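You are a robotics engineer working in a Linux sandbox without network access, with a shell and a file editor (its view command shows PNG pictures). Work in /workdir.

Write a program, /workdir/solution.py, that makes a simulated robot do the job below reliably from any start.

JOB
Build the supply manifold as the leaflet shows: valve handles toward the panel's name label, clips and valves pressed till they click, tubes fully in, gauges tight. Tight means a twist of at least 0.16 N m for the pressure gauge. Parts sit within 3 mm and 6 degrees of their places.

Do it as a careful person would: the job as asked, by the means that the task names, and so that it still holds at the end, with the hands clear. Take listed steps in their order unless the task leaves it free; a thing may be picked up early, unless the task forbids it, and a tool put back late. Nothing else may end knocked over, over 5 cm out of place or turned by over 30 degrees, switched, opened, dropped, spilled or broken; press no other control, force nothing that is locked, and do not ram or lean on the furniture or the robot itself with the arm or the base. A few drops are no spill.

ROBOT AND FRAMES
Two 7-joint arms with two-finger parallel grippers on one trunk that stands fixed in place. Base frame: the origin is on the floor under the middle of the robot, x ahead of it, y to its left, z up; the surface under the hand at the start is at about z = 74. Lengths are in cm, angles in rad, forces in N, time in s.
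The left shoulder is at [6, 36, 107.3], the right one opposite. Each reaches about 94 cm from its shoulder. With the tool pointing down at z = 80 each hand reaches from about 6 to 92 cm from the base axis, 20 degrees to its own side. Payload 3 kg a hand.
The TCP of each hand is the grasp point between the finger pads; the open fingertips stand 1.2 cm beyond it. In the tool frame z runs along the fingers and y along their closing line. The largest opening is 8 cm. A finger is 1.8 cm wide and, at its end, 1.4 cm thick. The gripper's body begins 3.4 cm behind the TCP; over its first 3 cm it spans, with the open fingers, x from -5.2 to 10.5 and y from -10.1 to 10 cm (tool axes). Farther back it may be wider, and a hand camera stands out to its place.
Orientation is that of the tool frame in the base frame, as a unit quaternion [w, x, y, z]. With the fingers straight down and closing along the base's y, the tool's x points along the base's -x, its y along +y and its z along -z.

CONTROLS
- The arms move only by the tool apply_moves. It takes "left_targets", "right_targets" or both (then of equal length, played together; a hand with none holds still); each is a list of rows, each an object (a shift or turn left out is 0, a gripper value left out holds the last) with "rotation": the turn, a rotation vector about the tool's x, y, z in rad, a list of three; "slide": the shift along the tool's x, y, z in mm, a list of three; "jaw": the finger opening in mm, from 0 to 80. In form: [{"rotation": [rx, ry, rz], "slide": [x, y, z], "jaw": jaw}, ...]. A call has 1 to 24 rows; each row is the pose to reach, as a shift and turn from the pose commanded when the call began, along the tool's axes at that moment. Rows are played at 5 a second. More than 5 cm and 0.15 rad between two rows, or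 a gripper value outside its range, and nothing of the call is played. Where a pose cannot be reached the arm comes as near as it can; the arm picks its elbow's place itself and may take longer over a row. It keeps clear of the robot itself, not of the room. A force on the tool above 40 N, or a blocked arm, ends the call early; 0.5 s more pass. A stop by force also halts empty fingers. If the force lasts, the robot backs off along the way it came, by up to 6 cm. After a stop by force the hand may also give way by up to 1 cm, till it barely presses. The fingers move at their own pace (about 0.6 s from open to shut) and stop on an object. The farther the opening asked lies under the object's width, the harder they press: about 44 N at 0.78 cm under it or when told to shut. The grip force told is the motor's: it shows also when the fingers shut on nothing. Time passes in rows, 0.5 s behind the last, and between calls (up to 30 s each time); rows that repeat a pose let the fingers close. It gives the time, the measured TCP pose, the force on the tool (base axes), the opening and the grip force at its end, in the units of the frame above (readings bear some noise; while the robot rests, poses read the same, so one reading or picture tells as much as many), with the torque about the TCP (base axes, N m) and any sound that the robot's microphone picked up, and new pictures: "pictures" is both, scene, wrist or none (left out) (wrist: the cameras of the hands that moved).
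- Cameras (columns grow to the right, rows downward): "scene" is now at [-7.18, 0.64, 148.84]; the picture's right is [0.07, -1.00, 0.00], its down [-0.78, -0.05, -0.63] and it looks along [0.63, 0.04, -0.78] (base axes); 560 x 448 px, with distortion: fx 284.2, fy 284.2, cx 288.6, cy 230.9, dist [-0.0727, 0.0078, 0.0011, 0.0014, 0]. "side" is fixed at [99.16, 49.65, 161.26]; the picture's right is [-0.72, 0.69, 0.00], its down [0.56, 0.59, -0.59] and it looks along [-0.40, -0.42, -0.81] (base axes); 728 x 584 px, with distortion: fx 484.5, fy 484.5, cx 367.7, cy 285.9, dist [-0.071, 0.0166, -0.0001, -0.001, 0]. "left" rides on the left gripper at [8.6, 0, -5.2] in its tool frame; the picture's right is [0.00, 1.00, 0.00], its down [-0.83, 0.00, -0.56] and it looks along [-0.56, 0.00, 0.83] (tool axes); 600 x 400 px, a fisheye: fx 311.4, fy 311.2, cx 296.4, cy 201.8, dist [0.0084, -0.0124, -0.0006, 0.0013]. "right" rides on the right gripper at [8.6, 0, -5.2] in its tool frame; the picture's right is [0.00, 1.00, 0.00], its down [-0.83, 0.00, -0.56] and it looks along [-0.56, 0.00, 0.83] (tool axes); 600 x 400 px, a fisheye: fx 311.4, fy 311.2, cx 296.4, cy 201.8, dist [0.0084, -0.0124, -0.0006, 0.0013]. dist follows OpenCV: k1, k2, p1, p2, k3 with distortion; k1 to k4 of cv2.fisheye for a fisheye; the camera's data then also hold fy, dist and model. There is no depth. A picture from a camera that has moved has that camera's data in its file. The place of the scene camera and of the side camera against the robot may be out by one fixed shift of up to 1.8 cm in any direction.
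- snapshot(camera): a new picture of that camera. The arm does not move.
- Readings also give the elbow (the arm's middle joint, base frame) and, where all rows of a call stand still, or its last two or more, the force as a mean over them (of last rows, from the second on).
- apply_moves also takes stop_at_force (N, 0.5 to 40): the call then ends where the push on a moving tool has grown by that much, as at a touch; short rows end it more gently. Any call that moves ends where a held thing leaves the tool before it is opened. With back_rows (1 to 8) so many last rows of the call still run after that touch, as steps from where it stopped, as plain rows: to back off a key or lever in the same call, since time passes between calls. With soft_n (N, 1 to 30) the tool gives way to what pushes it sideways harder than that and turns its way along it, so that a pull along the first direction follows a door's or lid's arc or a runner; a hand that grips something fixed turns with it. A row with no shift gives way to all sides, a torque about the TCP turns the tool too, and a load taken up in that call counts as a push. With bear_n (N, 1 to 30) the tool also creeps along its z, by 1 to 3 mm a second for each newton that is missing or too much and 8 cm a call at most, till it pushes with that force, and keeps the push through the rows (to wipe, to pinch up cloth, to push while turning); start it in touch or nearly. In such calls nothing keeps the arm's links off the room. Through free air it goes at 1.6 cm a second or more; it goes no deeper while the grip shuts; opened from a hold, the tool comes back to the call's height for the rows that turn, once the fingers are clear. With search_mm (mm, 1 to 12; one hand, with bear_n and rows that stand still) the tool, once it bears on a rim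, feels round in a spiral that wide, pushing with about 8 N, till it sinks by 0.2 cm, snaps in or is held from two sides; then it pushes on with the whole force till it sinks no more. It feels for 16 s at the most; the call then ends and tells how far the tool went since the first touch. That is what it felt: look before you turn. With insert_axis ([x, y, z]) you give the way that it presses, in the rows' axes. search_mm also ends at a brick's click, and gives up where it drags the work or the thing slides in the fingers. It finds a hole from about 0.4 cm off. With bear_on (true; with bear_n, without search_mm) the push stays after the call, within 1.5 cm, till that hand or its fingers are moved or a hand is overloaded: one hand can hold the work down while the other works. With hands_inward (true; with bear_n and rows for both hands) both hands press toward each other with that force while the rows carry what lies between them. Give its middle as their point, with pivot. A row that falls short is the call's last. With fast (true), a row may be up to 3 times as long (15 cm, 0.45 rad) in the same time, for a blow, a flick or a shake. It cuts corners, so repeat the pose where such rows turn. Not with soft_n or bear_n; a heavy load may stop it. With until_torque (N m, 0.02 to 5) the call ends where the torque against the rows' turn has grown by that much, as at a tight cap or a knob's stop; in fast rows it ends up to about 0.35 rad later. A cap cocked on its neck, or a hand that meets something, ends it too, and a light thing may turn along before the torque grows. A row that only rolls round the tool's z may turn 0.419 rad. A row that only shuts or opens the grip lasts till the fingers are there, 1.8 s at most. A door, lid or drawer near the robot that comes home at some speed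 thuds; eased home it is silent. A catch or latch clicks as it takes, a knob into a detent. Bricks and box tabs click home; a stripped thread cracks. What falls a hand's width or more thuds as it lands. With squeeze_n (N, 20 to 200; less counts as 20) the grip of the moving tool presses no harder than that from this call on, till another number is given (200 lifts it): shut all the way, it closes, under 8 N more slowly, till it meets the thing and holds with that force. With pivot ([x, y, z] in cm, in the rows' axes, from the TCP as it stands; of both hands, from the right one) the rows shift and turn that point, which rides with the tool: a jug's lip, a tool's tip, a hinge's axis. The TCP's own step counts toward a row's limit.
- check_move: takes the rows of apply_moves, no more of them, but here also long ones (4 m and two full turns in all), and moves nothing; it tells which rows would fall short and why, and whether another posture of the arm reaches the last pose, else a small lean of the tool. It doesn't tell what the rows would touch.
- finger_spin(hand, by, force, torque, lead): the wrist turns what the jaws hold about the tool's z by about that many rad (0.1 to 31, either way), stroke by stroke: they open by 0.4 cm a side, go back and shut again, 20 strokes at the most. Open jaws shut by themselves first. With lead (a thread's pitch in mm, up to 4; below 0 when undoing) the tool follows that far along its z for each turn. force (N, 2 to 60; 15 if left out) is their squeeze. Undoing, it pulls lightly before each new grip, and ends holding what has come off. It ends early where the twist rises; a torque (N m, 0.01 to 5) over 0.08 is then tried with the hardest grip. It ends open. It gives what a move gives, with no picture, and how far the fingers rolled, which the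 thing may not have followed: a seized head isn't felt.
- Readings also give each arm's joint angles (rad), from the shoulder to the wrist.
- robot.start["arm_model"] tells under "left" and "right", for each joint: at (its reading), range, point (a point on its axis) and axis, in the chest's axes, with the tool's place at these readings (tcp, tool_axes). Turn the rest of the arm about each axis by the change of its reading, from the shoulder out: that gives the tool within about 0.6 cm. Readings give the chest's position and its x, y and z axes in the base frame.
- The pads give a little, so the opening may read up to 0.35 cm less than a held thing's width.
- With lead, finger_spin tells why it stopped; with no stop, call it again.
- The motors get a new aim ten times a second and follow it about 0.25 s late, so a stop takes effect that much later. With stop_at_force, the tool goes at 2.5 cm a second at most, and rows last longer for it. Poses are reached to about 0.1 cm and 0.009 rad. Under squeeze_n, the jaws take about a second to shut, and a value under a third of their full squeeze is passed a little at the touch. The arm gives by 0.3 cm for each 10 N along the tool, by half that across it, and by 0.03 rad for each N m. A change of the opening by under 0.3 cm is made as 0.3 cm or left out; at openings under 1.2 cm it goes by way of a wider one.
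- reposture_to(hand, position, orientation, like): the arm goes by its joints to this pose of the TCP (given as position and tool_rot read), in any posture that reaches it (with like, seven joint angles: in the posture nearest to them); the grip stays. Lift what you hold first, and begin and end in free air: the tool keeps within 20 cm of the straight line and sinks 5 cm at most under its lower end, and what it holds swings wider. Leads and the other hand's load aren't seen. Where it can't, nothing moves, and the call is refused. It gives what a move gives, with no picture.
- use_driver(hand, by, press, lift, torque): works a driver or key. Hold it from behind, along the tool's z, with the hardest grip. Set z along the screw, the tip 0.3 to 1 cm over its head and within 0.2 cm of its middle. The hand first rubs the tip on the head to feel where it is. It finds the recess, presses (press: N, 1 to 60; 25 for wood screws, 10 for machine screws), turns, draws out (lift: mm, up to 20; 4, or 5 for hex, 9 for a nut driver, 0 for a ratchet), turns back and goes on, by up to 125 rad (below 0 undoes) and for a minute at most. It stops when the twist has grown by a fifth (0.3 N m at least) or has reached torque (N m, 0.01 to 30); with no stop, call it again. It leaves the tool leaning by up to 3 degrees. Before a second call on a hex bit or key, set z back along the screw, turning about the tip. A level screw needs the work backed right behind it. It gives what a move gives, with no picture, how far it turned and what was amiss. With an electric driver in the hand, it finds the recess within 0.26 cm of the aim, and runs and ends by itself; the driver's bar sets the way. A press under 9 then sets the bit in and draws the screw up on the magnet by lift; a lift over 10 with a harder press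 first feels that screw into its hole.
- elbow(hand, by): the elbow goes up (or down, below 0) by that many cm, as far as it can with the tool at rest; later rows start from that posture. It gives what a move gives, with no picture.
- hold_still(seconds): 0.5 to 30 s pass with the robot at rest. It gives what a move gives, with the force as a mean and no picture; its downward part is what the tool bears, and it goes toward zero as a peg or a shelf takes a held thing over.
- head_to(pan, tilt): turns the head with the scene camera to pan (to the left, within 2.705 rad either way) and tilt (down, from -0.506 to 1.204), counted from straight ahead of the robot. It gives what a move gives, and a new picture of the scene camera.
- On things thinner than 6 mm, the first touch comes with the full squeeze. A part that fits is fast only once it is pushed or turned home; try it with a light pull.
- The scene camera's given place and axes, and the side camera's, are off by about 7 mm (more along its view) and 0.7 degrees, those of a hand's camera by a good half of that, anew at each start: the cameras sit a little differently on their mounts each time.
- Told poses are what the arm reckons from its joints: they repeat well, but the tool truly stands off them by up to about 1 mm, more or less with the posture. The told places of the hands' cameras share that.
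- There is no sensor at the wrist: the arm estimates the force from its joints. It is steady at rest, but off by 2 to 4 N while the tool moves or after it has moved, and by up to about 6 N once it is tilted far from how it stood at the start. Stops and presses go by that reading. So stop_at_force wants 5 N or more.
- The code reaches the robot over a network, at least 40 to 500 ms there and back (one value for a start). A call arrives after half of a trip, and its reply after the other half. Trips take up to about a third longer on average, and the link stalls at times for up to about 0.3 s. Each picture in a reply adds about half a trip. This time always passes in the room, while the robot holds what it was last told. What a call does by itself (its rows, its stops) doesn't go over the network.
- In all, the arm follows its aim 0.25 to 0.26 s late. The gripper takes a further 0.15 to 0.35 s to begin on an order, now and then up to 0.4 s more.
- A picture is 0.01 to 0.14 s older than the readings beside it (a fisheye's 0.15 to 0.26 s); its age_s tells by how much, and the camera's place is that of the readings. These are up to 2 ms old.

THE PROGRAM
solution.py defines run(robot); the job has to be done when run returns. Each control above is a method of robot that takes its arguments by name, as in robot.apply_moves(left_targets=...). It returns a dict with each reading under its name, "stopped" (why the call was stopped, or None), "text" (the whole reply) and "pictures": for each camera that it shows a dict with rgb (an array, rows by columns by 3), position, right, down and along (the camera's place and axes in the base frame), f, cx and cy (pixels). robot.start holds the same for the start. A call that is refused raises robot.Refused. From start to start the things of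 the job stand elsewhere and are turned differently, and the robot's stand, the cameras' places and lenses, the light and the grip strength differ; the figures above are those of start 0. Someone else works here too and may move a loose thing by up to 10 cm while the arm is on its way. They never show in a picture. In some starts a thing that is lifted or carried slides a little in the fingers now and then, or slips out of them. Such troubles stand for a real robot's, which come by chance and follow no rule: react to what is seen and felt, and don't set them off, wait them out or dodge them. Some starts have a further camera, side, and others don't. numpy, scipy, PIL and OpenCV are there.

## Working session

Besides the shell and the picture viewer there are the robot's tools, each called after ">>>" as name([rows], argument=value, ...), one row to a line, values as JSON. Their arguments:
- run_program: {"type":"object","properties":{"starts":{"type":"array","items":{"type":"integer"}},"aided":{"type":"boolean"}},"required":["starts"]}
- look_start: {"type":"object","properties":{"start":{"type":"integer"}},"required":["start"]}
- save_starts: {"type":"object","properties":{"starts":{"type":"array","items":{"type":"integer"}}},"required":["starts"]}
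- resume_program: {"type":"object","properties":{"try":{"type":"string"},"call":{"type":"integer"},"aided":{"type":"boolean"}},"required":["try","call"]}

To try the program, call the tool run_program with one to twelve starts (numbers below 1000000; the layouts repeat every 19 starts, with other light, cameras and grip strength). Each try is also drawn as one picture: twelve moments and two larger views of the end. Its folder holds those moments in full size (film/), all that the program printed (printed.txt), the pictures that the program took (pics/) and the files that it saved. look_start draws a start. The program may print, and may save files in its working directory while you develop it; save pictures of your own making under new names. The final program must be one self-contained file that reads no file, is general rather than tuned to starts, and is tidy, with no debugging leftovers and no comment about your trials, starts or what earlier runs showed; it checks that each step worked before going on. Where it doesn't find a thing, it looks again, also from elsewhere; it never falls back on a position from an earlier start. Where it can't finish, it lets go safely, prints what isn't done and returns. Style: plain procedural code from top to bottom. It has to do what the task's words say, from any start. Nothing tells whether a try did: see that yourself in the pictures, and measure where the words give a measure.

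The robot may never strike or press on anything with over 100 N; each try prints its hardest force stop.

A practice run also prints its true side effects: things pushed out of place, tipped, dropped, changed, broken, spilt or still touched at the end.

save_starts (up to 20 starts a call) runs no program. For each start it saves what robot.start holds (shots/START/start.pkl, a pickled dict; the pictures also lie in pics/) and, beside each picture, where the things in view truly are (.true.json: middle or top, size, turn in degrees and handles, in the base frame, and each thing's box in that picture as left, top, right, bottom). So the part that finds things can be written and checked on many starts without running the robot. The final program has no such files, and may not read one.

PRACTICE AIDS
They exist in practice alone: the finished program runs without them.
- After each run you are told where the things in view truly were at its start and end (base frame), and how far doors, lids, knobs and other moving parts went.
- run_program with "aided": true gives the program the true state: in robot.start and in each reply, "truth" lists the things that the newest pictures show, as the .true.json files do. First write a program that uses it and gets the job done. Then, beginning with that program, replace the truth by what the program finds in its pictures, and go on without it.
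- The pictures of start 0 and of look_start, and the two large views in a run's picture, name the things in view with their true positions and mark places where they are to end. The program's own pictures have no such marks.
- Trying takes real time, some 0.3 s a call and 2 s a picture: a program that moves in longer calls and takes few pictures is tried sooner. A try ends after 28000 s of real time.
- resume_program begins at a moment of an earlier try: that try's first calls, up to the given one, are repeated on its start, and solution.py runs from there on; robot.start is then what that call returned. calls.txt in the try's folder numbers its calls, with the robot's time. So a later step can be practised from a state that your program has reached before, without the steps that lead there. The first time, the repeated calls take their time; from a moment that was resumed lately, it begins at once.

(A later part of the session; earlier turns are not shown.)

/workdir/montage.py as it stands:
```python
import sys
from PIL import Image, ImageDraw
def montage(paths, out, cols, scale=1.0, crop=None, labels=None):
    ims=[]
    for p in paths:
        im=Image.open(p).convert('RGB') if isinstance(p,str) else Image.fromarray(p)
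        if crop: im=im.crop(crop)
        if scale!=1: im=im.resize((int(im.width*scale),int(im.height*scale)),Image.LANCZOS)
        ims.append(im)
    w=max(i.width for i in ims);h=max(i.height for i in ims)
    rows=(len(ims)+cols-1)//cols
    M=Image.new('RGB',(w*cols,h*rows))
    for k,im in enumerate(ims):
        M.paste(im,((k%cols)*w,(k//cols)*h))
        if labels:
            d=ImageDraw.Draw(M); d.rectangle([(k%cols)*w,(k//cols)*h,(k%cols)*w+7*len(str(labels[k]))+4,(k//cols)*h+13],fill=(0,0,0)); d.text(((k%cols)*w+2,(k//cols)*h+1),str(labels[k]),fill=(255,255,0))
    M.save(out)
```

>>> run_program(starts=[513,514,515,516,517,518,519,520,521,522,523,524], aided=false)

```text
start 513: the program ran to its end; ended at 1720 s after 863 calls; force stops 1, the hardest at 40 N; side effects: none; picture: runs/024_start513/film.png
truly, at the start (base frame, cm): manifold panel middle [55.8, -1.1, 77.4], turned 20.0 degrees; red ended header middle [67.4, 47.7, 75.5], turned -2.0 degrees; red tube middle [46.5, 27.0, 78.6], turned -90.0 degrees; red tube middle [53.5, 27.0, 78.6], turned -90.0 degrees; red tube middle [60.5, 27.0, 78.6], turned -90.0 degrees; blue ended header middle [57.0, -41.8, 77.5], turned 0.0 degrees; blue tube middle [46.5, -29.0, 78.6], turned -90.0 degrees; blue tube middle [53.5, -29.0, 78.6], turned -90.0 degrees; blue tube middle [60.5, -29.0, 78.6], turned -90.0 degrees; red handled valve middle [46.9, 42.5, 76.1], turned -149.0 degrees; red handled valve middle [73.0, 35.6, 75.4], turned 150.0 degrees; red handled valve middle [65.4, 31.5, 76.2], turned 22.0 degrees; pressure gauge middle [48.7, 21.0, 77.0], turned -16.0 degrees; bracket clip middle [73.4, 23.9, 75.1], turned 155.0 degrees; bracket clip middle [64.7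, 23.7, 75.5], turned -170.0 degrees; blue handled valve middle [40.3, -20.0, 75.2], turned 150.0 degrees
truly, at the end (base frame, cm): manifold panel middle [55.8, -1.1, 77.4], turned 20.0 degrees; red ended header middle [54.0, 3.5, 79.4], turned 20.0 degrees; red tube middle [46.1, 0.7, 88.0], turned 169.0 degrees; red tube middle [51.2, 2.5, 88.0], turned 87.0 degrees; red tube middle [56.3, 4.3, 88.0], turned -110.0 degrees; blue ended header middle [57.0, -4.7, 79.4], turned 20.0 degrees; blue tube middle [49.0, -7.6, 88.0], turned -65.0 degrees; blue tube middle [54.1, -5.8, 88.0], turned 102.0 degrees; blue tube middle [59.2, -3.9, 88.0], turned 13.0 degrees; red handled valve middle [51.4, 1.9, 83.2], turned 20.0 degrees; red handled valve middle [46.3, 0.1, 83.3], turned 20.0 degrees; red handled valve middle [56.5, 3.7, 83.2], turned 20.0 degrees; pressure gauge middle [64.5, -2.0, 82.3], turned 57.0 degrees; bracket clip middle [45.6, -8.8, 80.4], turned -160.0 degrees; bracket clip middle [65.6, 7.7, 80.4], turned -160.0 degrees; blue handled valve middle [49.3, -8.2, 83.3], turned 20.0 degrees
The manifold is built.

start 514: the program ran to its end; ended at 1695 s after 955 calls; force stops 0; side effects: pm hot valve on the floor; picture: runs/024_start514/film.png
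truly, at the start (base frame, cm): manifold panel middle [56.9, -2.8, 77.4], turned 5.0 degrees; red ended header middle [55.3, 42.8, 77.5], turned 148.0 degrees; red tube middle [46.3, 29.8, 78.6], turned -104.0 degrees; red tube middle [53.1, 28.2, 78.6], turned -104.0 degrees; red tube middle [59.9, 26.6, 78.6], turned -104.0 degrees; blue ended header middle [54.1, -42.9, 77.5], turned -8.0 degrees; blue tube middle [45.4, -28.8, 78.6], turned -98.0 degrees; blue tube middle [52.4, -29.7, 78.6], turned -98.0 degrees; blue tube middle [59.3, -30.7, 78.6], turned -98.0 degrees; red handled valve middle [42.2, 36.5, 75.4], turned -116.0 degrees; red handled valve middle [43.9, 21.8, 75.8], turned -87.0 degrees; red handled valve middle [57.2, 20.6, 76.1], turned 1.0 degrees; pressure gauge middle [63.0, 30.6, 77.0], turned 76.0 degrees; bracket clip middle [72.3, 30.4, 75.5], turned -147.0 degrees; bracket clip middle [64.3, 19.4, 75.5], turned -27.0 degrees; blue handled valve middle [49.6, -23.1, 76.1], turned -20.0 degrees
truly, at the end (base frame, cm): manifold panel middle [56.9, -2.8, 77.4], turned 5.0 degrees; red ended header middle [56.3, 2.2, 79.4], turned 5.0 degrees; red tube middle [47.4, 16.0, 77.8], turned -102.0 degrees; red tube middle [53.1, 28.2, 78.6], turned -104.0 degrees; red tube middle [59.9, 26.6, 78.6], turned -104.0 degrees; blue ended header middle [57.2, -6.7, 79.4], turned 5.0 degrees; blue tube middle [45.4, -28.8, 78.6], turned -98.0 degrees; blue tube middle [52.4, -29.7, 78.6], turned -98.0 degrees; blue tube middle [59.3, -30.7, 78.6], turned -98.0 degrees; red handled valve middle [53.5, 1.3, 83.3], turned 7.0 degrees; red handled valve middle [16.0, -21.4, 1.2], turned -129.0 degrees; red handled valve middle [58.8, 1.7, 83.3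], turned 6.0 degrees; pressure gauge middle [64.3, 2.9, 82.3], turned 24.0 degrees; bracket clip middle [68.6, 3.2, 80.4], turned -175.0 degrees; bracket clip middle [44.3, 1.0, 80.4], turned 5.0 degrees; blue handled valve middle [49.6, -23.1, 76.1], turned -20.0 degrees
Setback: the clip does not click, so it has to be turned over
Setback: the left hand did not get to its aim (stopped in row 8 (left hand): the held thing left the tool; the commanded pose is now the measured one)
Setback: found no valve that can be taken
Setback: found no valve that can be taken
Setback: found no valve that can be taken
Setback: found no valve that can be taken
Setback: found no valve that can be taken
Not mounted: red valve, red tube, red tube, red tube, blue valve, blue valve, blue valve, blue tube, blue tube, blue tube

start 515: the program ran to its end; ended at 1382 s after 708 calls; force stops 0; side effects: none; picture: runs/024_start515/film.png
truly, at the start (base frame, cm): manifold panel middle [56.6, -6.7, 77.4], turned -87.0 degrees; red ended header middle [55.9, 40.4, 77.0], turned 176.0 degrees; red tube middle [41.0, 21.6, 78.6], turned -89.0 degrees; red tube middle [48.0, 21.7, 78.6], turned -89.0 degrees; red tube middle [55.0, 21.8, 78.6], turned -89.0 degrees; blue ended header middle [52.1, -46.5, 77.5], turned 1.0 degrees; blue tube middle [41.4, -33.8, 78.6], turned -89.0 degrees; blue tube middle [48.4, -33.7, 78.6], turned -89.0 degrees; blue tube middle [55.4, -33.6, 78.6], turned -89.0 degrees; red handled valve middle [36.1, 26.4, 75.8], turned -165.0 degrees; red handled valve middle [58.6, 20.0, 76.1], turned 88.0 degrees; red handled valve middle [55.1, 30.6, 76.1], turned -159.0 degrees; pressure gauge middle [66.0, 19.6, 77.0], turned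 115.0 degrees; bracket clip middle [41.0, 14.3, 75.5], turned -120.0 degrees; bracket clip middle [60.2, 14.4, 75.5], turned 85.0 degrees; blue handled valve middle [40.7, -23.0, 75.2], turned 99.0 degrees
truly, at the end (base frame, cm): manifold panel middle [56.6, -6.7, 77.4], turned -87.0 degrees; red ended header middle [61.6, -6.5, 79.4], turned -87.0 degrees; red tube middle [46.6, 11.2, 74.8], turned -97.0 degrees; red tube middle [61.4, -3.6, 88.0], turned 151.0 degrees; red tube middle [61.8, -8.9, 88.0], turned 145.0 degrees; blue ended header middle [52.8, -6.9, 79.5], turned -87.0 degrees; blue tube middle [41.4, -33.8, 78.6], turned -89.0 degrees; blue tube middle [48.4, -33.7, 78.6], turned -89.0 degrees; blue tube middle [55.4, -33.6, 78.6], turned -89.0 degrees; red handled valve middle [60.8, -3.6, 83.3], turned -87.0 degrees; red handled valve middle [60.5, 1.8, 83.3], turned -87.0 degrees; red handled valve middle [61.1, -9.0, 83.3], turned -86.0 degrees; pressure gauge middle [53.2, -14.8, 82.3], turned 16.0 degrees; bracket clip middle [62.3, -18.6, 80.4], turned -87.0 degrees; bracket clip middle [61.0, 5.7, 80.4], turned 93.0 degrees; blue handled valve middle [40.7, -23.0, 75.2], turned 99.0 degrees
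Setback: a clip is no longer where it was
Setback: the right hand did not get to its aim (stopped in row 3 (right hand): the held thing left the tool; the commanded pose is now the measured one)
Setback: the right hand did not get to its aim (stopped in row 11 (right hand): the held thing left the tool; the commanded pose is now the measured one)
Setback: the right hand did not get to its aim (stopped in row 4 (right hand): the held thing left the tool; the commanded pose is now the measured one)
Setback: found no tube that can be taken
Setback: found no tube that can be taken
Setback: found no tube that can be taken
Setback: found no tube that can be taken
Setback: found no tube that can be taken
Not mounted: red tube, blue valve, blue valve, blue valve, blue tube, blue tube, blue tube

start 516: the program ran to its end; ended at 1795 s after 781 calls; force stops 0; side effects: pm hot valve on the floor; picture: runs/024_start516/film.png
truly, at the start (base frame, cm): manifold panel middle [58.1, 3.0, 77.4], turned -90.0 degrees; red ended header middle [59.7, 47.3, 77.5], turned 8.0 degrees; red tube middle [46.2, 34.7, 78.6], turned -94.0 degrees; red tube middle [53.2, 34.2, 78.6], turned -94.0 degrees; red tube middle [60.2, 33.7, 78.6], turned -94.0 degrees; blue ended header middle [57.0, -36.8, 77.5], turned 0.0 degrees; blue tube middle [46.5, -24.0, 78.6], turned -90.0 degrees; blue tube middle [53.5, -24.0, 78.6], turned -90.0 degrees; blue tube middle [60.5, -24.0, 78.6], turned -90.0 degrees; red handled valve middle [40.7, 34.7, 75.4], turned 16.0 degrees; red handled valve middle [53.0, 40.2, 77.8], turned -94.0 degrees; red handled valve middle [60.0, 39.7, 77.8], turned -94.0 degrees; pressure gauge middle [71.7, 38.1, 77.0], turned 85.0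 degrees; bracket clip middle [46.5, 26.0, 75.3], turned 144.0 degrees; bracket clip middle [68.5, 30.1, 75.5], turned 120.0 degrees; blue handled valve middle [42.4, -30.8, 76.1], turned -72.0 degrees
truly, at the end (base frame, cm): manifold panel middle [58.1, 2.9, 77.4], turned -90.0 degrees; red ended header middle [63.1, 2.8, 79.4], turned -90.0 degrees; red tube middle [46.3, 34.7, 78.6], turned -94.0 degrees; red tube middle [53.3, 34.2, 78.6], turned -94.0 degrees; red tube middle [60.2, 33.7, 78.6], turned -94.0 degrees; blue ended header middle [54.3, 2.9, 79.4], turned -90.0 degrees; blue tube middle [46.5, -24.0, 78.6], turned -90.0 degrees; blue tube middle [53.5, -24.0, 78.6], turned -90.0 degrees; blue tube middle [60.5, -24.0, 78.6], turned -90.0 degrees; red handled valve middle [3.6, -95.9, 1.2], turned -117.0 degrees; red handled valve middle [62.4, 5.8, 83.3], turned -89.0 degrees; red handled valve middle [62.4, 0.4, 83.3], turned -90.0 degrees; pressure gauge middle [54.3, -5.1, 82.3], turned 167.0 degrees; bracket clip middle [54.3, -9.3, 80.4], turned 90.0 degrees; bracket clip middle [63.1, 15.1, 80.4], turned 90.0 degrees; blue handled valve middle [42.4, -30.8, 76.1], turned -73.0 degrees
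Setback: the right hand did not get to its aim (stopped in row 5 (right hand): the held thing left the tool; the commanded pose is now the measured one)
Setback: found no valve that can be taken
Setback: found no valve that can be taken
Setback: found no valve that can be taken
Setback: found no valve that can be taken
Setback: found no valve that can be taken
Not mounted: red valve, red tube, red tube, red tube, blue valve, blue valve, blue valve, blue tube, blue tube, blue tube

start 517: the program ran to its end; ended at 1700 s after 841 calls; force stops 1, the hardest at 40 N; side effects: none; picture: runs/024_start517/film.png
truly, at the start (base frame, cm): manifold panel middle [67.9, 7.0, 77.4], turned 173.0 degrees; red ended header middle [68.4, 44.5, 77.5], turned -2.0 degrees; red tube middle [57.4, 32.1, 78.6], turned -92.0 degrees; red tube middle [64.4, 31.8, 78.6], turned -92.0 degrees; red tube middle [71.4, 31.6, 78.6], turned -92.0 degrees; blue ended header middle [66.4, -35.9, 77.5], turned 0.0 degrees; blue tube middle [55.8, -23.2, 78.6], turned -90.0 degrees; blue tube middle [62.8, -23.1, 78.6], turned -90.0 degrees; blue tube middle [69.8, -23.1, 78.6], turned -90.0 degrees; red handled valve middle [65.1, 49.7, 75.6], turned 26.0 degrees; red handled valve middle [81.1, 25.7, 76.1], turned 117.0 degrees; red handled valve middle [67.6, 38.8, 76.1], turned 7.0 degrees; pressure gauge middle [76.5, 33.9, 77.0], turned -125.0 degrees; bracket clip middle [59.4, 23.4, 75.4], turned 28.0 degrees; bracket clip middle [52.0, 36.0, 75.3], turned -82.0 degrees; blue handled valve middle [66.0, -14.2, 76.0], turned 77.0 degrees
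truly, at the end (base frame, cm): manifold panel middle [67.9, 7.0, 77.4], turned 173.0 degrees; red ended header middle [67.2, 2.1, 79.4], turned 173.0 degrees; red tube middle [75.6, 1.1, 88.0], turned 115.0 degrees; red tube middle [70.2, 1.7, 88.0], turned -42.0 degrees; red tube middle [64.8, 2.4, 88.0], turned 130.0 degrees; blue ended header middle [68.2, 10.9, 79.4], turned 173.0 degrees; blue tube middle [65.8, 11.2, 88.0], turned 74.0 degrees; blue tube middle [71.2, 10.5, 88.0], turned 72.0 degrees; blue tube middle [76.5, 9.9, 88.0], turned 0.0 degrees; red handled valve middle [70.2, 2.4, 83.2], turned 175.0 degrees; red handled valve middle [75.6, 1.7, 83.2], turned 175.0 degrees; red handled valve middle [64.9, 3.0, 83.2], turned 172.0 degrees; pressure gauge middle [59.3, 3.0, 82.3], turned -140.0 degrees; bracket clip middle [55.2, 3.5, 80.4], turned -7.0 degrees; bracket clip middle [56.2, 12.2, 80.4], turned 173.0 degrees; blue handled valve middle [76.6, 10.6, 83.3], turned 174.0 degrees
The manifold is built.

start 518: the program ran to its end; ended at 1578 s after 793 calls; force stops 0; side effects: none; picture: runs/024_start518/film.png
truly, at the start (base frame, cm): manifold panel middle [67.8, 7.9, 77.4], turned -99.0 degrees; red ended header middle [64.0, 49.1, 77.5], turned 2.0 degrees; red tube middle [54.0, 35.9, 78.6], turned -88.0 degrees; red tube middle [61.0, 36.1, 78.6], turned -88.0 degrees; red tube middle [68.0, 36.4, 78.6], turned -88.0 degrees; blue ended header middle [56.5, -41.4, 77.5], turned -23.0 degrees; blue tube middle [50.7, -25.4, 78.6], turned -85.0 degrees; blue tube middle [57.7, -24.8, 78.6], turned -85.0 degrees; blue tube middle [64.6, -24.2, 78.6], turned -85.0 degrees; red handled valve middle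 [48.0, 42.7, 75.7], turned 172.0 degrees; red handled valve middle [72.6, 34.6, 76.1], turned -84.0 degrees; red handled valve middle [77.6, 32.8, 76.1], turned 152.0 degrees; pressure gauge middle [72.5, 42.9, 77.0], turned 104.0 degrees; bracket clip middle [66.4, 29.7, 75.5], turned 103.0 degrees; bracket clip middle [48.6, 33.1, 75.3], turned 129.0 degrees; blue handled valve middle [44.7, -30.9, 75.6], turned 132.0 degrees
truly, at the end (base frame, cm): manifold panel middle [67.8, 7.9, 77.4], turned -99.0 degrees; red ended header middle [72.7, 7.2, 79.4], turned -99.0 degrees; red tube middle [74.0, 15.5, 88.0], turned 165.0 degrees; red tube middle [73.2, 10.2, 88.0], turned 152.0 degrees; red tube middle [72.3, 4.8, 88.0], turned -88.0 degrees; blue ended header middle [64.0, 8.5, 79.4], turned -99.0 degrees; blue tube middle [64.5, 11.5, 88.0], turned -82.0 degrees; blue tube middle [65.3, 16.9, 88.0], turned -13.0 degrees; blue tube middle [63.6, 6.2, 88.0], turned -57.0 degrees; red handled valve middle [71.7, 4.9, 83.2], turned -99.0 degrees; red handled valve middle [73.4, 15.6, 83.3], turned -98.0 degrees; red handled valve middle [72.6, 10.3, 83.3], turned -99.0 degrees; pressure gauge middle [71.5, -0.7, 82.3], turned 12.0 degrees; bracket clip middle [74.7, 19.2, 80.4], turned 81.0 degrees; bracket clip middle [62.1, -3.5, 80.4], turned 81.0 degrees; blue handled valve middle [63.8, 11.6, 83.3], turned -100.0 degrees
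The manifold is built.

start 519: the program ran to its end; ended at 2085 s after 911 calls; force stops 0; side effects: none; picture: runs/024_start519/film.png
truly, at the start (base frame, cm): manifold panel middle [51.9, 9.8, 77.4], turned 166.0 degrees; red ended header middle [51.6, 51.4, 77.5], turned -2.0 degrees; red tube middle [40.6, 39.1, 78.6], turned -92.0 degrees; red tube middle [47.6, 38.8, 78.6], turned -92.0 degrees; red tube middle [54.6, 38.5, 78.6], turned -92.0 degrees; blue ended header middle [51.8, -32.3, 77.5], turned 1.0 degrees; blue tube middle [41.1, -19.6, 78.6], turned -89.0 degrees; blue tube middle [48.1, -19.5, 78.6], turned -89.0 degrees; blue tube middle [55.1, -19.4, 78.6], turned -89.0 degrees; red handled valve middle [33.9, 45.0, 75.2], turned -173.0 degrees; red handled valve middle [33.9, 38.8, 75.5], turned 156.0 degrees; red handled valve middle [51.8, 44.4, 76.1], turned 30.0 degrees; pressure gauge middle [63.8, 45.2, 77.0], turned 33.0 degrees; bracket clip middle [43.9, 33.7, 75.5], turned -92.0 degrees; bracket clip middle [56.2, 33.2, 75.5], turned 148.0 degrees; blue handled valve middle [59.3, -25.1, 76.1], turned -76.0 degrees
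truly, at the end (base frame, cm): manifold panel middle [51.9, 9.8, 77.4], turned 166.0 degrees; red ended header middle [50.5, 5.0, 79.4], turned 166.0 degrees; red tube middle [53.4, 4.2, 88.0], turned 17.0 degrees; red tube middle [58.7, 2.9, 88.0], turned -69.0 degrees; red tube middle [48.2, 5.6, 88.0], turned 122.0 degrees; blue ended header middle [52.8, 13.5, 79.4], turned 166.0 degrees; blue tube middle [50.4, 14.1, 88.0], turned -7.0 degrees; blue tube middle [55.7, 12.7, 88.0], turned 82.0 degrees; blue tube middle [60.9, 11.4, 88.0], turned 106.0 degrees; red handled valve middle [58.8, 3.5, 83.2], turned 166.0 degrees; red handled valve middle [53.6, 4.8, 83.2], turned 165.0 degrees; red handled valve middle [48.4, 6.2, 83.3], turned 165.0 degrees; pressure gauge middle [42.8, 7.0, 82.3], turned -28.0 degrees; bracket clip middle [38.8, 7.9, 80.4], turned -14.0 degrees; bracket clip middle [62.4, 1.9, 80.4], turned 165.0 degrees; blue handled valve middle [50.6, 14.7, 83.3], turned 166.0 degrees
Setback: the left hand did not get to its aim (stopped in row 5 (left hand): the held thing left the tool; the commanded pose is now the measured one)
Setback: the left hand did not get to its aim (stopped in row 10 (left hand): the force on the tool changed by as much as was asked; the commanded pose now lies on the row's line, as far along as the tool got)
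Setback: the left hand did not get to its aim (stopped in row 10 (left hand): the force on the tool changed by as much as was asked; the commanded pose now lies on the row's line, as far along as the tool got)
The manifold is built.

start 520: the program ran to its end; ended at 1858 s after 873 calls; force stops 0; side effects: none; picture: runs/024_start520/film.png
truly, at the start (base frame, cm): manifold panel middle [72.0, -12.6, 77.4], turned -88.0 degrees; red ended header middle [67.8, 33.6, 77.5], turned -171.0 degrees; red tube middle [55.7, 17.4, 78.6], turned -82.0 degrees; red tube middle [62.7, 18.4, 78.6], turned -82.0 degrees; red tube middle [69.6, 19.4, 78.6], turned -82.0 degrees; blue ended header middle [62.0, -52.4, 77.5], turned -171.0 degrees; blue tube middle [56.7, -41.0, 78.6], turned -86.0 degrees; blue tube middle [63.7, -40.5, 78.6], turned -86.0 degrees; blue tube middle [70.6, -40.0, 78.6], turned -86.0 degrees; red handled valve middle [51.2, 9.4, 75.4], turned 2.0 degrees; red handled valve middle [58.0, 11.8, 76.1], turned 148.0 degrees; red handled valve middle [49.9, 20.9, 75.4], turned 8.0 degrees; pressure gauge middle [89.7, 15.2, 76.1], turned -8.0 degrees; bracket clip middle [64.5, 12.7, 75.5], turned -18.0 degrees; bracket clip middle [76.2, 19.0, 75.5], turned 87.0 degrees; blue handled valve middle [53.4, -35.9, 76.1], turned -150.0 degrees
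truly, at the end (base frame, cm): manifold panel middle [71.8, -12.8, 77.4], turned -88.0 degrees; red ended header middle [76.7, -12.6, 79.4], turned -88.0 degrees; red tube middle [76.8, -15.0, 88.0], turned -59.0 degrees; red tube middle [76.6, -9.6, 88.0], turned 136.0 degrees; red tube middle [76.4, -4.2, 88.0], turned -46.0 degrees; blue ended header middle [67.9, -13.0, 79.4], turned -88.0 degrees; blue tube middle [67.7, -4.7, 88.0], turned 127.0 degrees; blue tube middle [67.8, -10.0, 88.0], turned -47.0 degrees; blue tube middle [68.0, -15.4, 88.0], turned -79.0 degrees; red handled valve middle [76.0, -9.7, 83.3], turned -88.0 degrees; red handled valve middle [76.1, -15.0, 83.2], turned -88.0 degrees; red handled valve middle [75.8, -4.3, 83.2], turned -88.0 degrees; pressure gauge middle [68.2, -21.0, 82.3], turned -111.0 degrees; bracket clip middle [67.6, -0.7, 80.4], turned 92.0 degrees; bracket clip middle [68.4, -25.1, 80.4], turned 92.0 degrees; blue handled valve middle [67.0, -4.7, 83.3], turned -88.0 degrees
Setback: a tube is no longer where it was
Setback: a clip is no longer where it was
The manifold is built.

start 521: the program ran to its end; ended at 1870 s after 981 calls; force stops 0; side effects: none; picture: runs/024_start521/film.png
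truly, at the start (base frame, cm): manifold panel middle [57.3, -7.1, 77.4], turned 1.0 degrees; red ended header middle [52.8, 28.6, 77.5], turned -9.0 degrees; red tube middle [45.5, 17.3, 78.6], turned -97.0 degrees; red tube middle [52.5, 16.5, 78.6], turned -97.0 degrees; red tube middle [59.4, 15.6, 78.6], turned -97.0 degrees; blue ended header middle [57.0, -51.8, 77.5], turned 0.0 degrees; blue tube middle [46.5, -39.0, 78.6], turned -90.0 degrees; blue tube middle [53.5, -39.0, 78.6], turned -90.0 degrees; blue tube middle [60.5, -39.0, 78.6], turned -90.0 degrees; red handled valve middle [41.7, 12.0, 76.1], turned 163.0 degrees; red handled valve middle [52.5, 22.5, 77.8], turned -97.0 degrees; red handled valve middle [59.5, 21.7, 77.8], turned -97.0 degrees; pressure gauge middle [65.5, 21.5, 77.0], turned -102.0 degrees; bracket clip middle [52.5, 6.5, 74.9], turned 86.0 degrees; bracket clip middle [65.7, 11.3, 75.5], turned 27.0 degrees; blue handled valve middle [40.9, -40.6, 75.4], turned -3.0 degrees
truly, at the end (base frame, cm): manifold panel middle [57.3, -7.1, 77.4], turned 1.0 degrees; red ended header middle [57.1, -2.1, 79.4], turned 1.0 degrees; red tube middle [48.7, -2.3, 88.0], turned 121.0 degrees; red tube middle [59.5, -2.1, 88.0], turned 37.0 degrees; red tube middle [54.1, -2.2, 88.0], turned -149.0 degrees; blue ended header middle [57.3, -10.9, 79.4], turned 1.0 degrees; blue tube middle [48.9, -11.1, 88.0], turned -67.0 degrees; blue tube middle [54.3, -11.0, 88.0], turned 37.0 degrees; blue tube middle [59.7, -10.9, 88.0], turned 173.0 degrees; red handled valve middle [48.8, -3.0, 83.2], turned 2.0 degrees; red handled valve middle [54.2, -2.8, 83.3], turned 1.0 degrees; red handled valve middle [59.6, -2.7, 83.2], turned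 1.0 degrees; pressure gauge middle [65.3, -10.7, 82.3], turned 150.0 degrees; bracket clip middle [69.6, -10.7, 80.4], turned 1.0 degrees; bracket clip middle [45.0, -2.4, 80.4], turned -179.0 degrees; blue handled valve middle [48.9, -11.8, 83.3], turned 1.0 degrees
Setback: the right hand did not get to its aim (stopped in row 4 (right hand): the held thing left the tool; the commanded pose is now the measured one)
Setback: the right hand did not get to its aim (stopped in row 10 (right hand): the force on the tool changed by as much as was asked; the commanded pose now lies on the row's line, as far along as the tool got)
Setback: the valve lies out of the right hand's reach
Setback: no clear way for the right hand
Setback: the valve lies out of the left hand's reach
Setback: the valve lies out of the right hand's reach
The manifold is built.

start 522: the program ran to its end; ended at 2220 s after 1189 calls; force stops 0; side effects: none; picture: runs/024_start522/film.png
truly, at the start (base frame, cm): manifold panel middle [68.5, -12.5, 77.4], turned -89.0 degrees; red ended header middle [69.1, 29.2, 77.5], turned -1.0 degrees; red tube middle [58.3, 16.7, 78.6], turned -91.0 degrees; red tube middle [65.3, 16.5, 78.6], turned -91.0 degrees; red tube middle [72.3, 16.3, 78.6], turned -91.0 degrees; blue ended header middle [67.0, -51.8, 77.5], turned 0.0 degrees; blue tube middle [56.5, -39.0, 78.6], turned -90.0 degrees; blue tube middle [63.5, -39.0, 78.6], turned -90.0 degrees; blue tube middle [70.5, -39.0, 78.6], turned -90.0 degrees; red handled valve middle [51.5, 16.2, 75.2], turned 173.0 degrees; red handled valve middle [64.8, 22.5, 77.8], turned -91.0 degrees; red handled valve middle [75.4, 22.6, 76.2], turned 161.0 degrees; pressure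 gauge middle [81.3, 15.6, 77.0], turned 155.0 degrees; bracket clip middle [64.9, 9.4, 75.5], turned 162.0 degrees; bracket clip middle [75.0, 7.3, 75.0], turned 88.0 degrees; blue handled valve middle [50.2, -45.9, 75.6], turned -124.0 degrees
truly, at the end (base frame, cm): manifold panel middle [68.5, -12.5, 77.4], turned -89.0 degrees; red ended header middle [73.5, -12.5, 79.4], turned -89.0 degrees; red tube middle [73.5, -14.9, 88.0], turned -83.0 degrees; red tube middle [73.4, -9.5, 88.0], turned -174.0 degrees; red tube middle [73.4, -4.0, 88.0], turned -143.0 degrees; blue ended header middle [64.7, -12.6, 79.4], turned -89.0 degrees; blue tube middle [64.6, -9.6, 88.0], turned 156.0 degrees; blue tube middle [64.5, -4.2, 88.0], turned 142.0 degrees; blue tube middle [64.7, -14.9, 88.0], turned -74.0 degrees; red handled valve middle [72.7, -4.1, 83.2], turned -90.0 degrees; red handled valve middle [72.9, -14.9, 83.2], turned -91.0 degrees; red handled valve middle [72.8, -9.5, 83.2], turned -89.0 degrees; pressure gauge middle [73.6, -20.5, 82.3], turned -116.0 degrees; bracket clip middle [73.7, -24.6, 80.4], turned 91.0 degrees; bracket clip middle [73.3, -0.2, 80.4], turned 91.0 degrees; blue handled valve middle [64.0, -9.6, 83.3], turned -89.0 degrees
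Setback: the clip does not click, so it has to be turned over
Setback: the clip does not click, so it has to be turned over
Setback: the valve does not click, so it has to be turned over
Setback: the right hand did not get to its aim (stopped in row 9 (right hand): the force on the tool changed by as much as was asked; the commanded pose now lies on the row's line, as far along as the tool got)
The manifold is built.

start 523: the program ran to its end; ended at 1812 s after 939 calls; force stops 0; side effects: none; picture: runs/024_start523/film.png
truly, at the start (base frame, cm): manifold panel middle [56.4, 1.7, 77.4], turned 173.0 degrees; red ended header middle [56.0, 40.0, 77.5], turned 2.0 degrees; red tube middle [45.9, 26.9, 78.6], turned -88.0 degrees; red tube middle [52.9, 27.1, 78.6], turned -88.0 degrees; red tube middle [59.9, 27.3, 78.6], turned -88.0 degrees; blue ended header middle [57.0, -41.8, 77.5], turned 0.0 degrees; blue tube middle [46.5, -29.0, 78.6], turned -90.0 degrees; blue tube middle [53.5, -29.0, 78.6], turned -90.0 degrees; blue tube middle [60.5, -29.0, 78.6], turned -90.0 degrees; red handled valve middle [64.2, 18.5, 75.8], turned -101.0 degrees; red handled valve middle [61.9, 33.3, 76.3], turned 122.0 degrees; red handled valve middle [62.7, 45.9, 75.2], turned 82.0 degrees; pressure gauge middle [67.1, 26.6, 77.0], turned 83.0 degrees; bracket clip middle [53.0, 18.2, 75.3], turned 126.0 degrees; bracket clip middle [73.4, 30.8, 74.6], turned 9.0 degrees; blue handled valve middle [60.7, -24.6, 76.1], turned -57.0 degrees
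truly, at the end (base frame, cm): manifold panel middle [56.4, 1.7, 77.4], turned 173.0 degrees; red ended header middle [55.7, -3.3, 79.4], turned 173.0 degrees; red tube middle [64.0, -4.4, 88.0], turned -47.0 degrees; red tube middle [58.6, -3.7, 88.0], turned 5.0 degrees; red tube middle [53.3, -3.0, 88.0], turned 59.0 degrees; blue ended header middle [56.8, 5.5, 79.4], turned 173.0 degrees; blue tube middle [65.1, 4.5, 88.0], turned -11.0 degrees; blue tube middle [59.7, 5.1, 88.0], turned -63.0 degrees; blue tube middle [54.4, 5.8, 88.0], turned 10.0 degrees; red handled valve middle [53.4, -2.4, 83.2], turned 175.0 degrees; red handled valve middle [64.1, -3.7, 83.2], turned 174.0 degrees; red handled valve middle [58.8, -3.0, 83.2], turned 173.0 degrees; pressure gauge middle [47.8, -2.4, 82.3], turned 69.0 degrees; bracket clip middle [69.0, 4.0, 80.4], turned 173.0 degrees; bracket clip middle [67.9, -4.8, 80.4], turned 173.0 degrees; blue handled valve middle [54.5, 6.4, 83.3], turned 174.0 degrees
Setback: no clear way for the left hand
Setback: the tube did not go in
Setback: the right hand did not get to its aim (stopped in row 10 (right hand): the force on the tool changed by as much as was asked; the commanded pose now lies on the row's line, as far along as the tool got)
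Setback: a tube is no longer where it was
The manifold is built.

start 524: the program ran to its end; ended at 1716 s after 823 calls; force stops 0; side effects: none; picture: runs/024_start524/film.png
truly, at the start (base frame, cm): manifold panel middle [56.9, 1.1, 77.4], turned -14.0 degrees; red ended header middle [60.2, 43.5, 77.5], turned 5.0 degrees; red tube middle [46.5, 26.6, 78.6], turned -86.0 degrees; red tube middle [53.5, 27.1, 78.6], turned -86.0 degrees; red tube middle [60.5, 27.5, 78.6], turned -86.0 degrees; blue ended header middle [57.4, -42.6, 77.5], turned 3.0 degrees; blue tube middle [46.3, -30.4, 78.6], turned -87.0 degrees; blue tube middle [53.3, -30.0, 78.6], turned -87.0 degrees; blue tube middle [60.3, -29.7, 78.6], turned -87.0 degrees; red handled valve middle [55.1, 34.9, 76.3], turned 167.0 degrees; red handled valve middle [49.8, 17.9, 75.8], turned -69.0 degrees; red handled valve middle [69.7, 25.6, 76.1], turned -132.0 degrees; pressure gauge middle [71.1, 34.5, 77.0], turned 26.0 degrees; bracket clip middle [42.9, 21.6, 75.5], turned 126.0 degrees; bracket clip middle [62.0, 35.9, 75.5], turned 22.0 degrees; blue handled valve middle [40.9, -36.7, 75.4], turned -16.0 degrees
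truly, at the end (base frame, cm): manifold panel middle [56.9, 1.1, 77.4], turned -14.0 degrees; red ended header middle [58.0, 5.9, 79.4], turned -14.0 degrees; red tube middle [49.8, 7.9, 88.0], turned -96.0 degrees; red tube middle [55.1, 6.7, 88.0], turned 26.0 degrees; red tube middle [60.3, 5.4, 88.0], turned -48.0 degrees; blue ended header middle [55.9, -2.6, 79.4], turned -14.0 degrees; blue tube middle [47.7, -0.6, 88.0], turned -80.0 degrees; blue tube middle [53.0, -1.9, 88.0], turned -80.0 degrees; blue tube middle [58.3, -3.2, 88.0], turned -3.0 degrees; red handled valve middle [55.0, 6.0, 83.3], turned -14.0 degrees; red handled valve middle [49.7, 7.3, 83.3], turned -14.0 degrees; red handled valve middle [60.2, 4.7, 83.2], turned -14.0 degrees; pressure gauge middle [65.8, 4.0, 82.3], turned 173.0 degrees; bracket clip middle [44.2, 0.3, 80.4], turned 166.0 degrees; bracket clip middle [67.9, -5.6, 80.4], turned -14.0 degrees; blue handled valve middle [47.6, -1.3, 83.3], turned -14.0 degrees
Setback: a clip is no longer where it was
The manifold is built.
```

```bash
cd /workdir; cp -r src src_024; ls runs/024_start514 | head; ls runs/024_start514/pics | wc -l; for s in 514 515 516; do echo == $s; grep -n "left the tool" runs/024_start$s/calls.txt | cut -c1-300; done; head -5 runs/024_start514/calls.txt | cut -c1-400
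```

```text
calls.txt
film
film.png
pics
printed.txt
solution.py
718
== 514
== 515
== 516
1 1.0 s apply_moves
2 2.1 s apply_moves
3 4.3 s apply_moves
4 6.3 s apply_moves
5 7.5 s head_to
```

View /workdir/runs/024_start514/film.png

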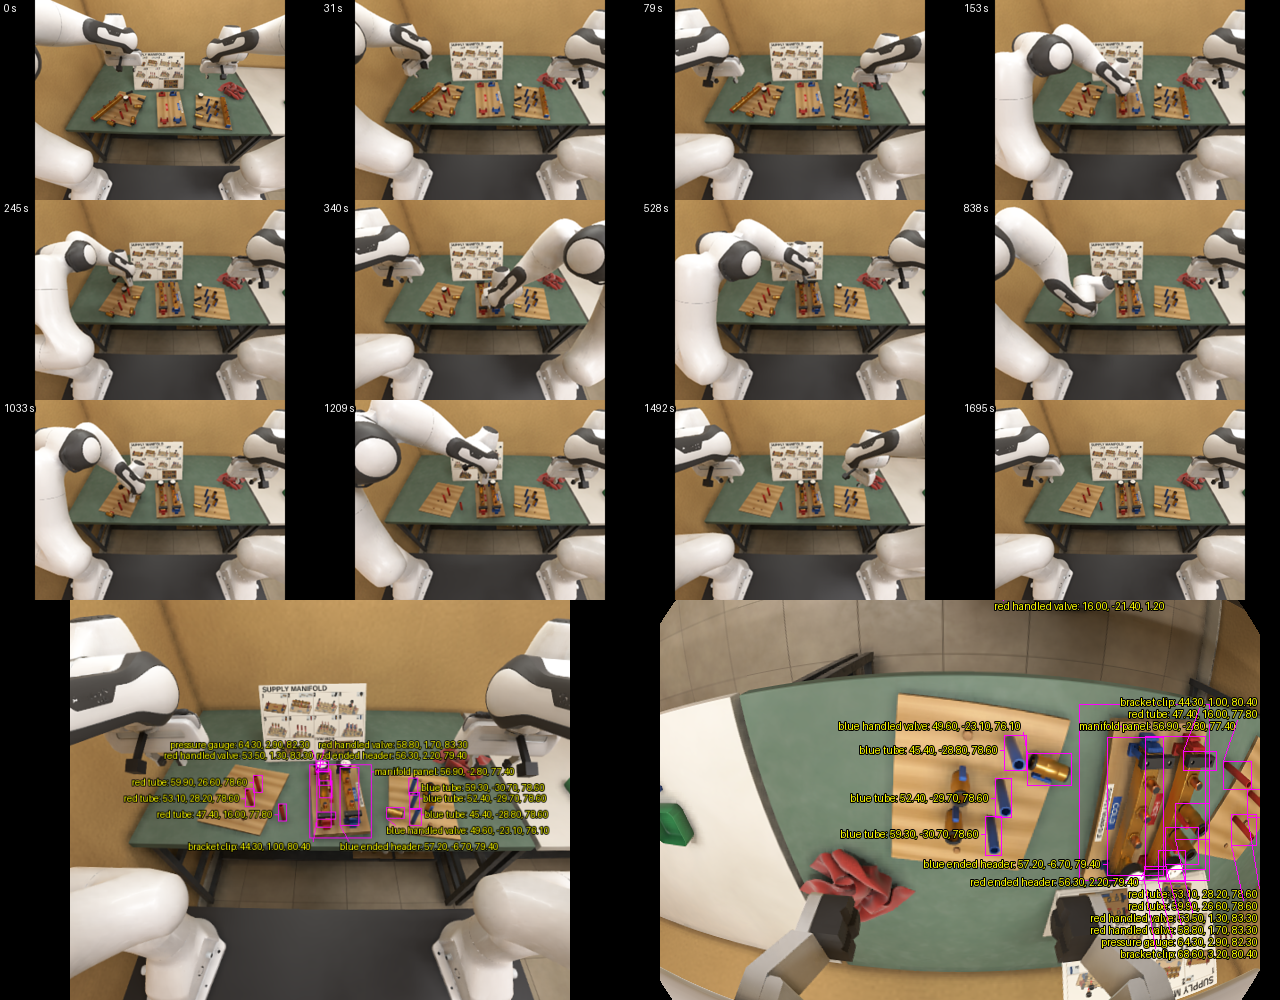

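```bash
cd /workdir; cat slips.py; cat mv.py; ls runs/024_start514/pics | tail -5; cat runs/024_start514/pics/$(ls runs/024_start514/pics | grep json | tail -1) | head -c 900; echo; cat runs/024_start514/printed.txt | head; awk '{print $4}' runs/024_start514/calls.txt | sort | uniq -c; grep -v "apply_moves$" runs/024_start514/calls.txt | grep -v snapshot | head -20
```

```text
import sys,glob,re
for d in sorted(glob.glob('/workdir/runs/'+sys.argv[1])):
    try: L=[l.rstrip() for l in open(d+'/log.txt') if not l.startswith('  #')]
    except: continue
    for i,l in enumerate(L):
        if l.startswith('!! advance') and 'left the tool' in l:
            p=[x for x in L[:i] if x.startswith('plan_step')][-1]; n=[x for x in L[i:] if x.startswith('plan_step')][:1]; w=[x[3:].split(':')[0] for x in L[i-3:i] if x.startswith('!!')]
            f=lambda x:(re.search(r'cost (\S+)( (\w+) at (\[.*?\]))?',x).group(1,3,4))
            print(d[-12:],w,f(p),'->',[f(x) for x in n])
import sys,glob,os
from montage import *
import numpy as np
# usage: mv.py run cols scale nums...
run=glob.glob(f'runs/{int(sys.argv[1]):03d}_*')[0]
cols=int(sys.argv[2]); sc=float(sys.argv[3])
fs=[]
for a in sys.argv[4:]:
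    if '-' in a:
        lo,hi=map(int,a.split('-'))
        for k in range(lo,hi+1): fs+=[f for f in sorted(glob.glob(f'{run}/pics/{k:03d}_*.png')) if 'side' not in f and 'scene' not in f]
    else: fs+=sorted(glob.glob(f'{run}/pics/{a}*.png'))
ims=[np.array(Image.open(f).convert('RGB'))[::-1,::-1].copy() if ('left' in f or 'right' in f) else np.array(Image.open(f).convert('RGB')) for f in fs]
montage(ims,'v/a.png',cols,sc,labels=[os.path.basename(f) for f in fs])
995_right.png
997_right.json
997_right.png
999_right.json
999_right.png
{"position": [46.91, -49.62, 103.28], "right": [-0.8401, 0.5424, -0.0059], "down": [0.4611, 0.7198, 0.5188], "along": [0.2856, 0.4332, -0.8548], "f": 311.4, "cx": 296.4, "cy": 201.8, "fy": 311.2, "dist": [0.0084, -0.0124, -0.0006, 0.0013], "model": "fisheye", "age_s": 0.23}
Setback: the clip does not click, so it has to be turned over
Setback: the left hand did not get to its aim (stopped in row 8 (left hand): the held thing left the tool; the commanded pose is now the measured one)
Setback: found no valve that can be taken
Setback: found no valve that can be taken
Setback: found no valve that can be taken
Setback: found no valve that can be taken
Setback: found no valve that can be taken
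Not mounted: red valve, red tube, red tube, red tube, blue valve, blue valve, blue valve, blue tube, blue tube, blue tube
    557 apply_moves
      4 finger_spin
      1 head_to
     39 reposture_to
    354 snapshot
5 7.5 s head_to
17 26.0 s reposture_to
49 67.8 s reposture_to
193 313.4 s reposture_to
194 314.8 s reposture_to
222 358.4 s reposture_to
223 359.8 s reposture_to
271 435.7 s reposture_to
283 458.8 s reposture_to
284 460.1 s reposture_to
298 490.0 s reposture_to
323 526.0 s reposture_to
332 609.8 s finger_spin
333 647.2 s finger_spin
346 666.6 s reposture_to
349 676.7 s reposture_to
363 754.4 s finger_spin
364 792.0 s finger_spin
372 806.1 s reposture_to
373 807.5 s reposture_to
```

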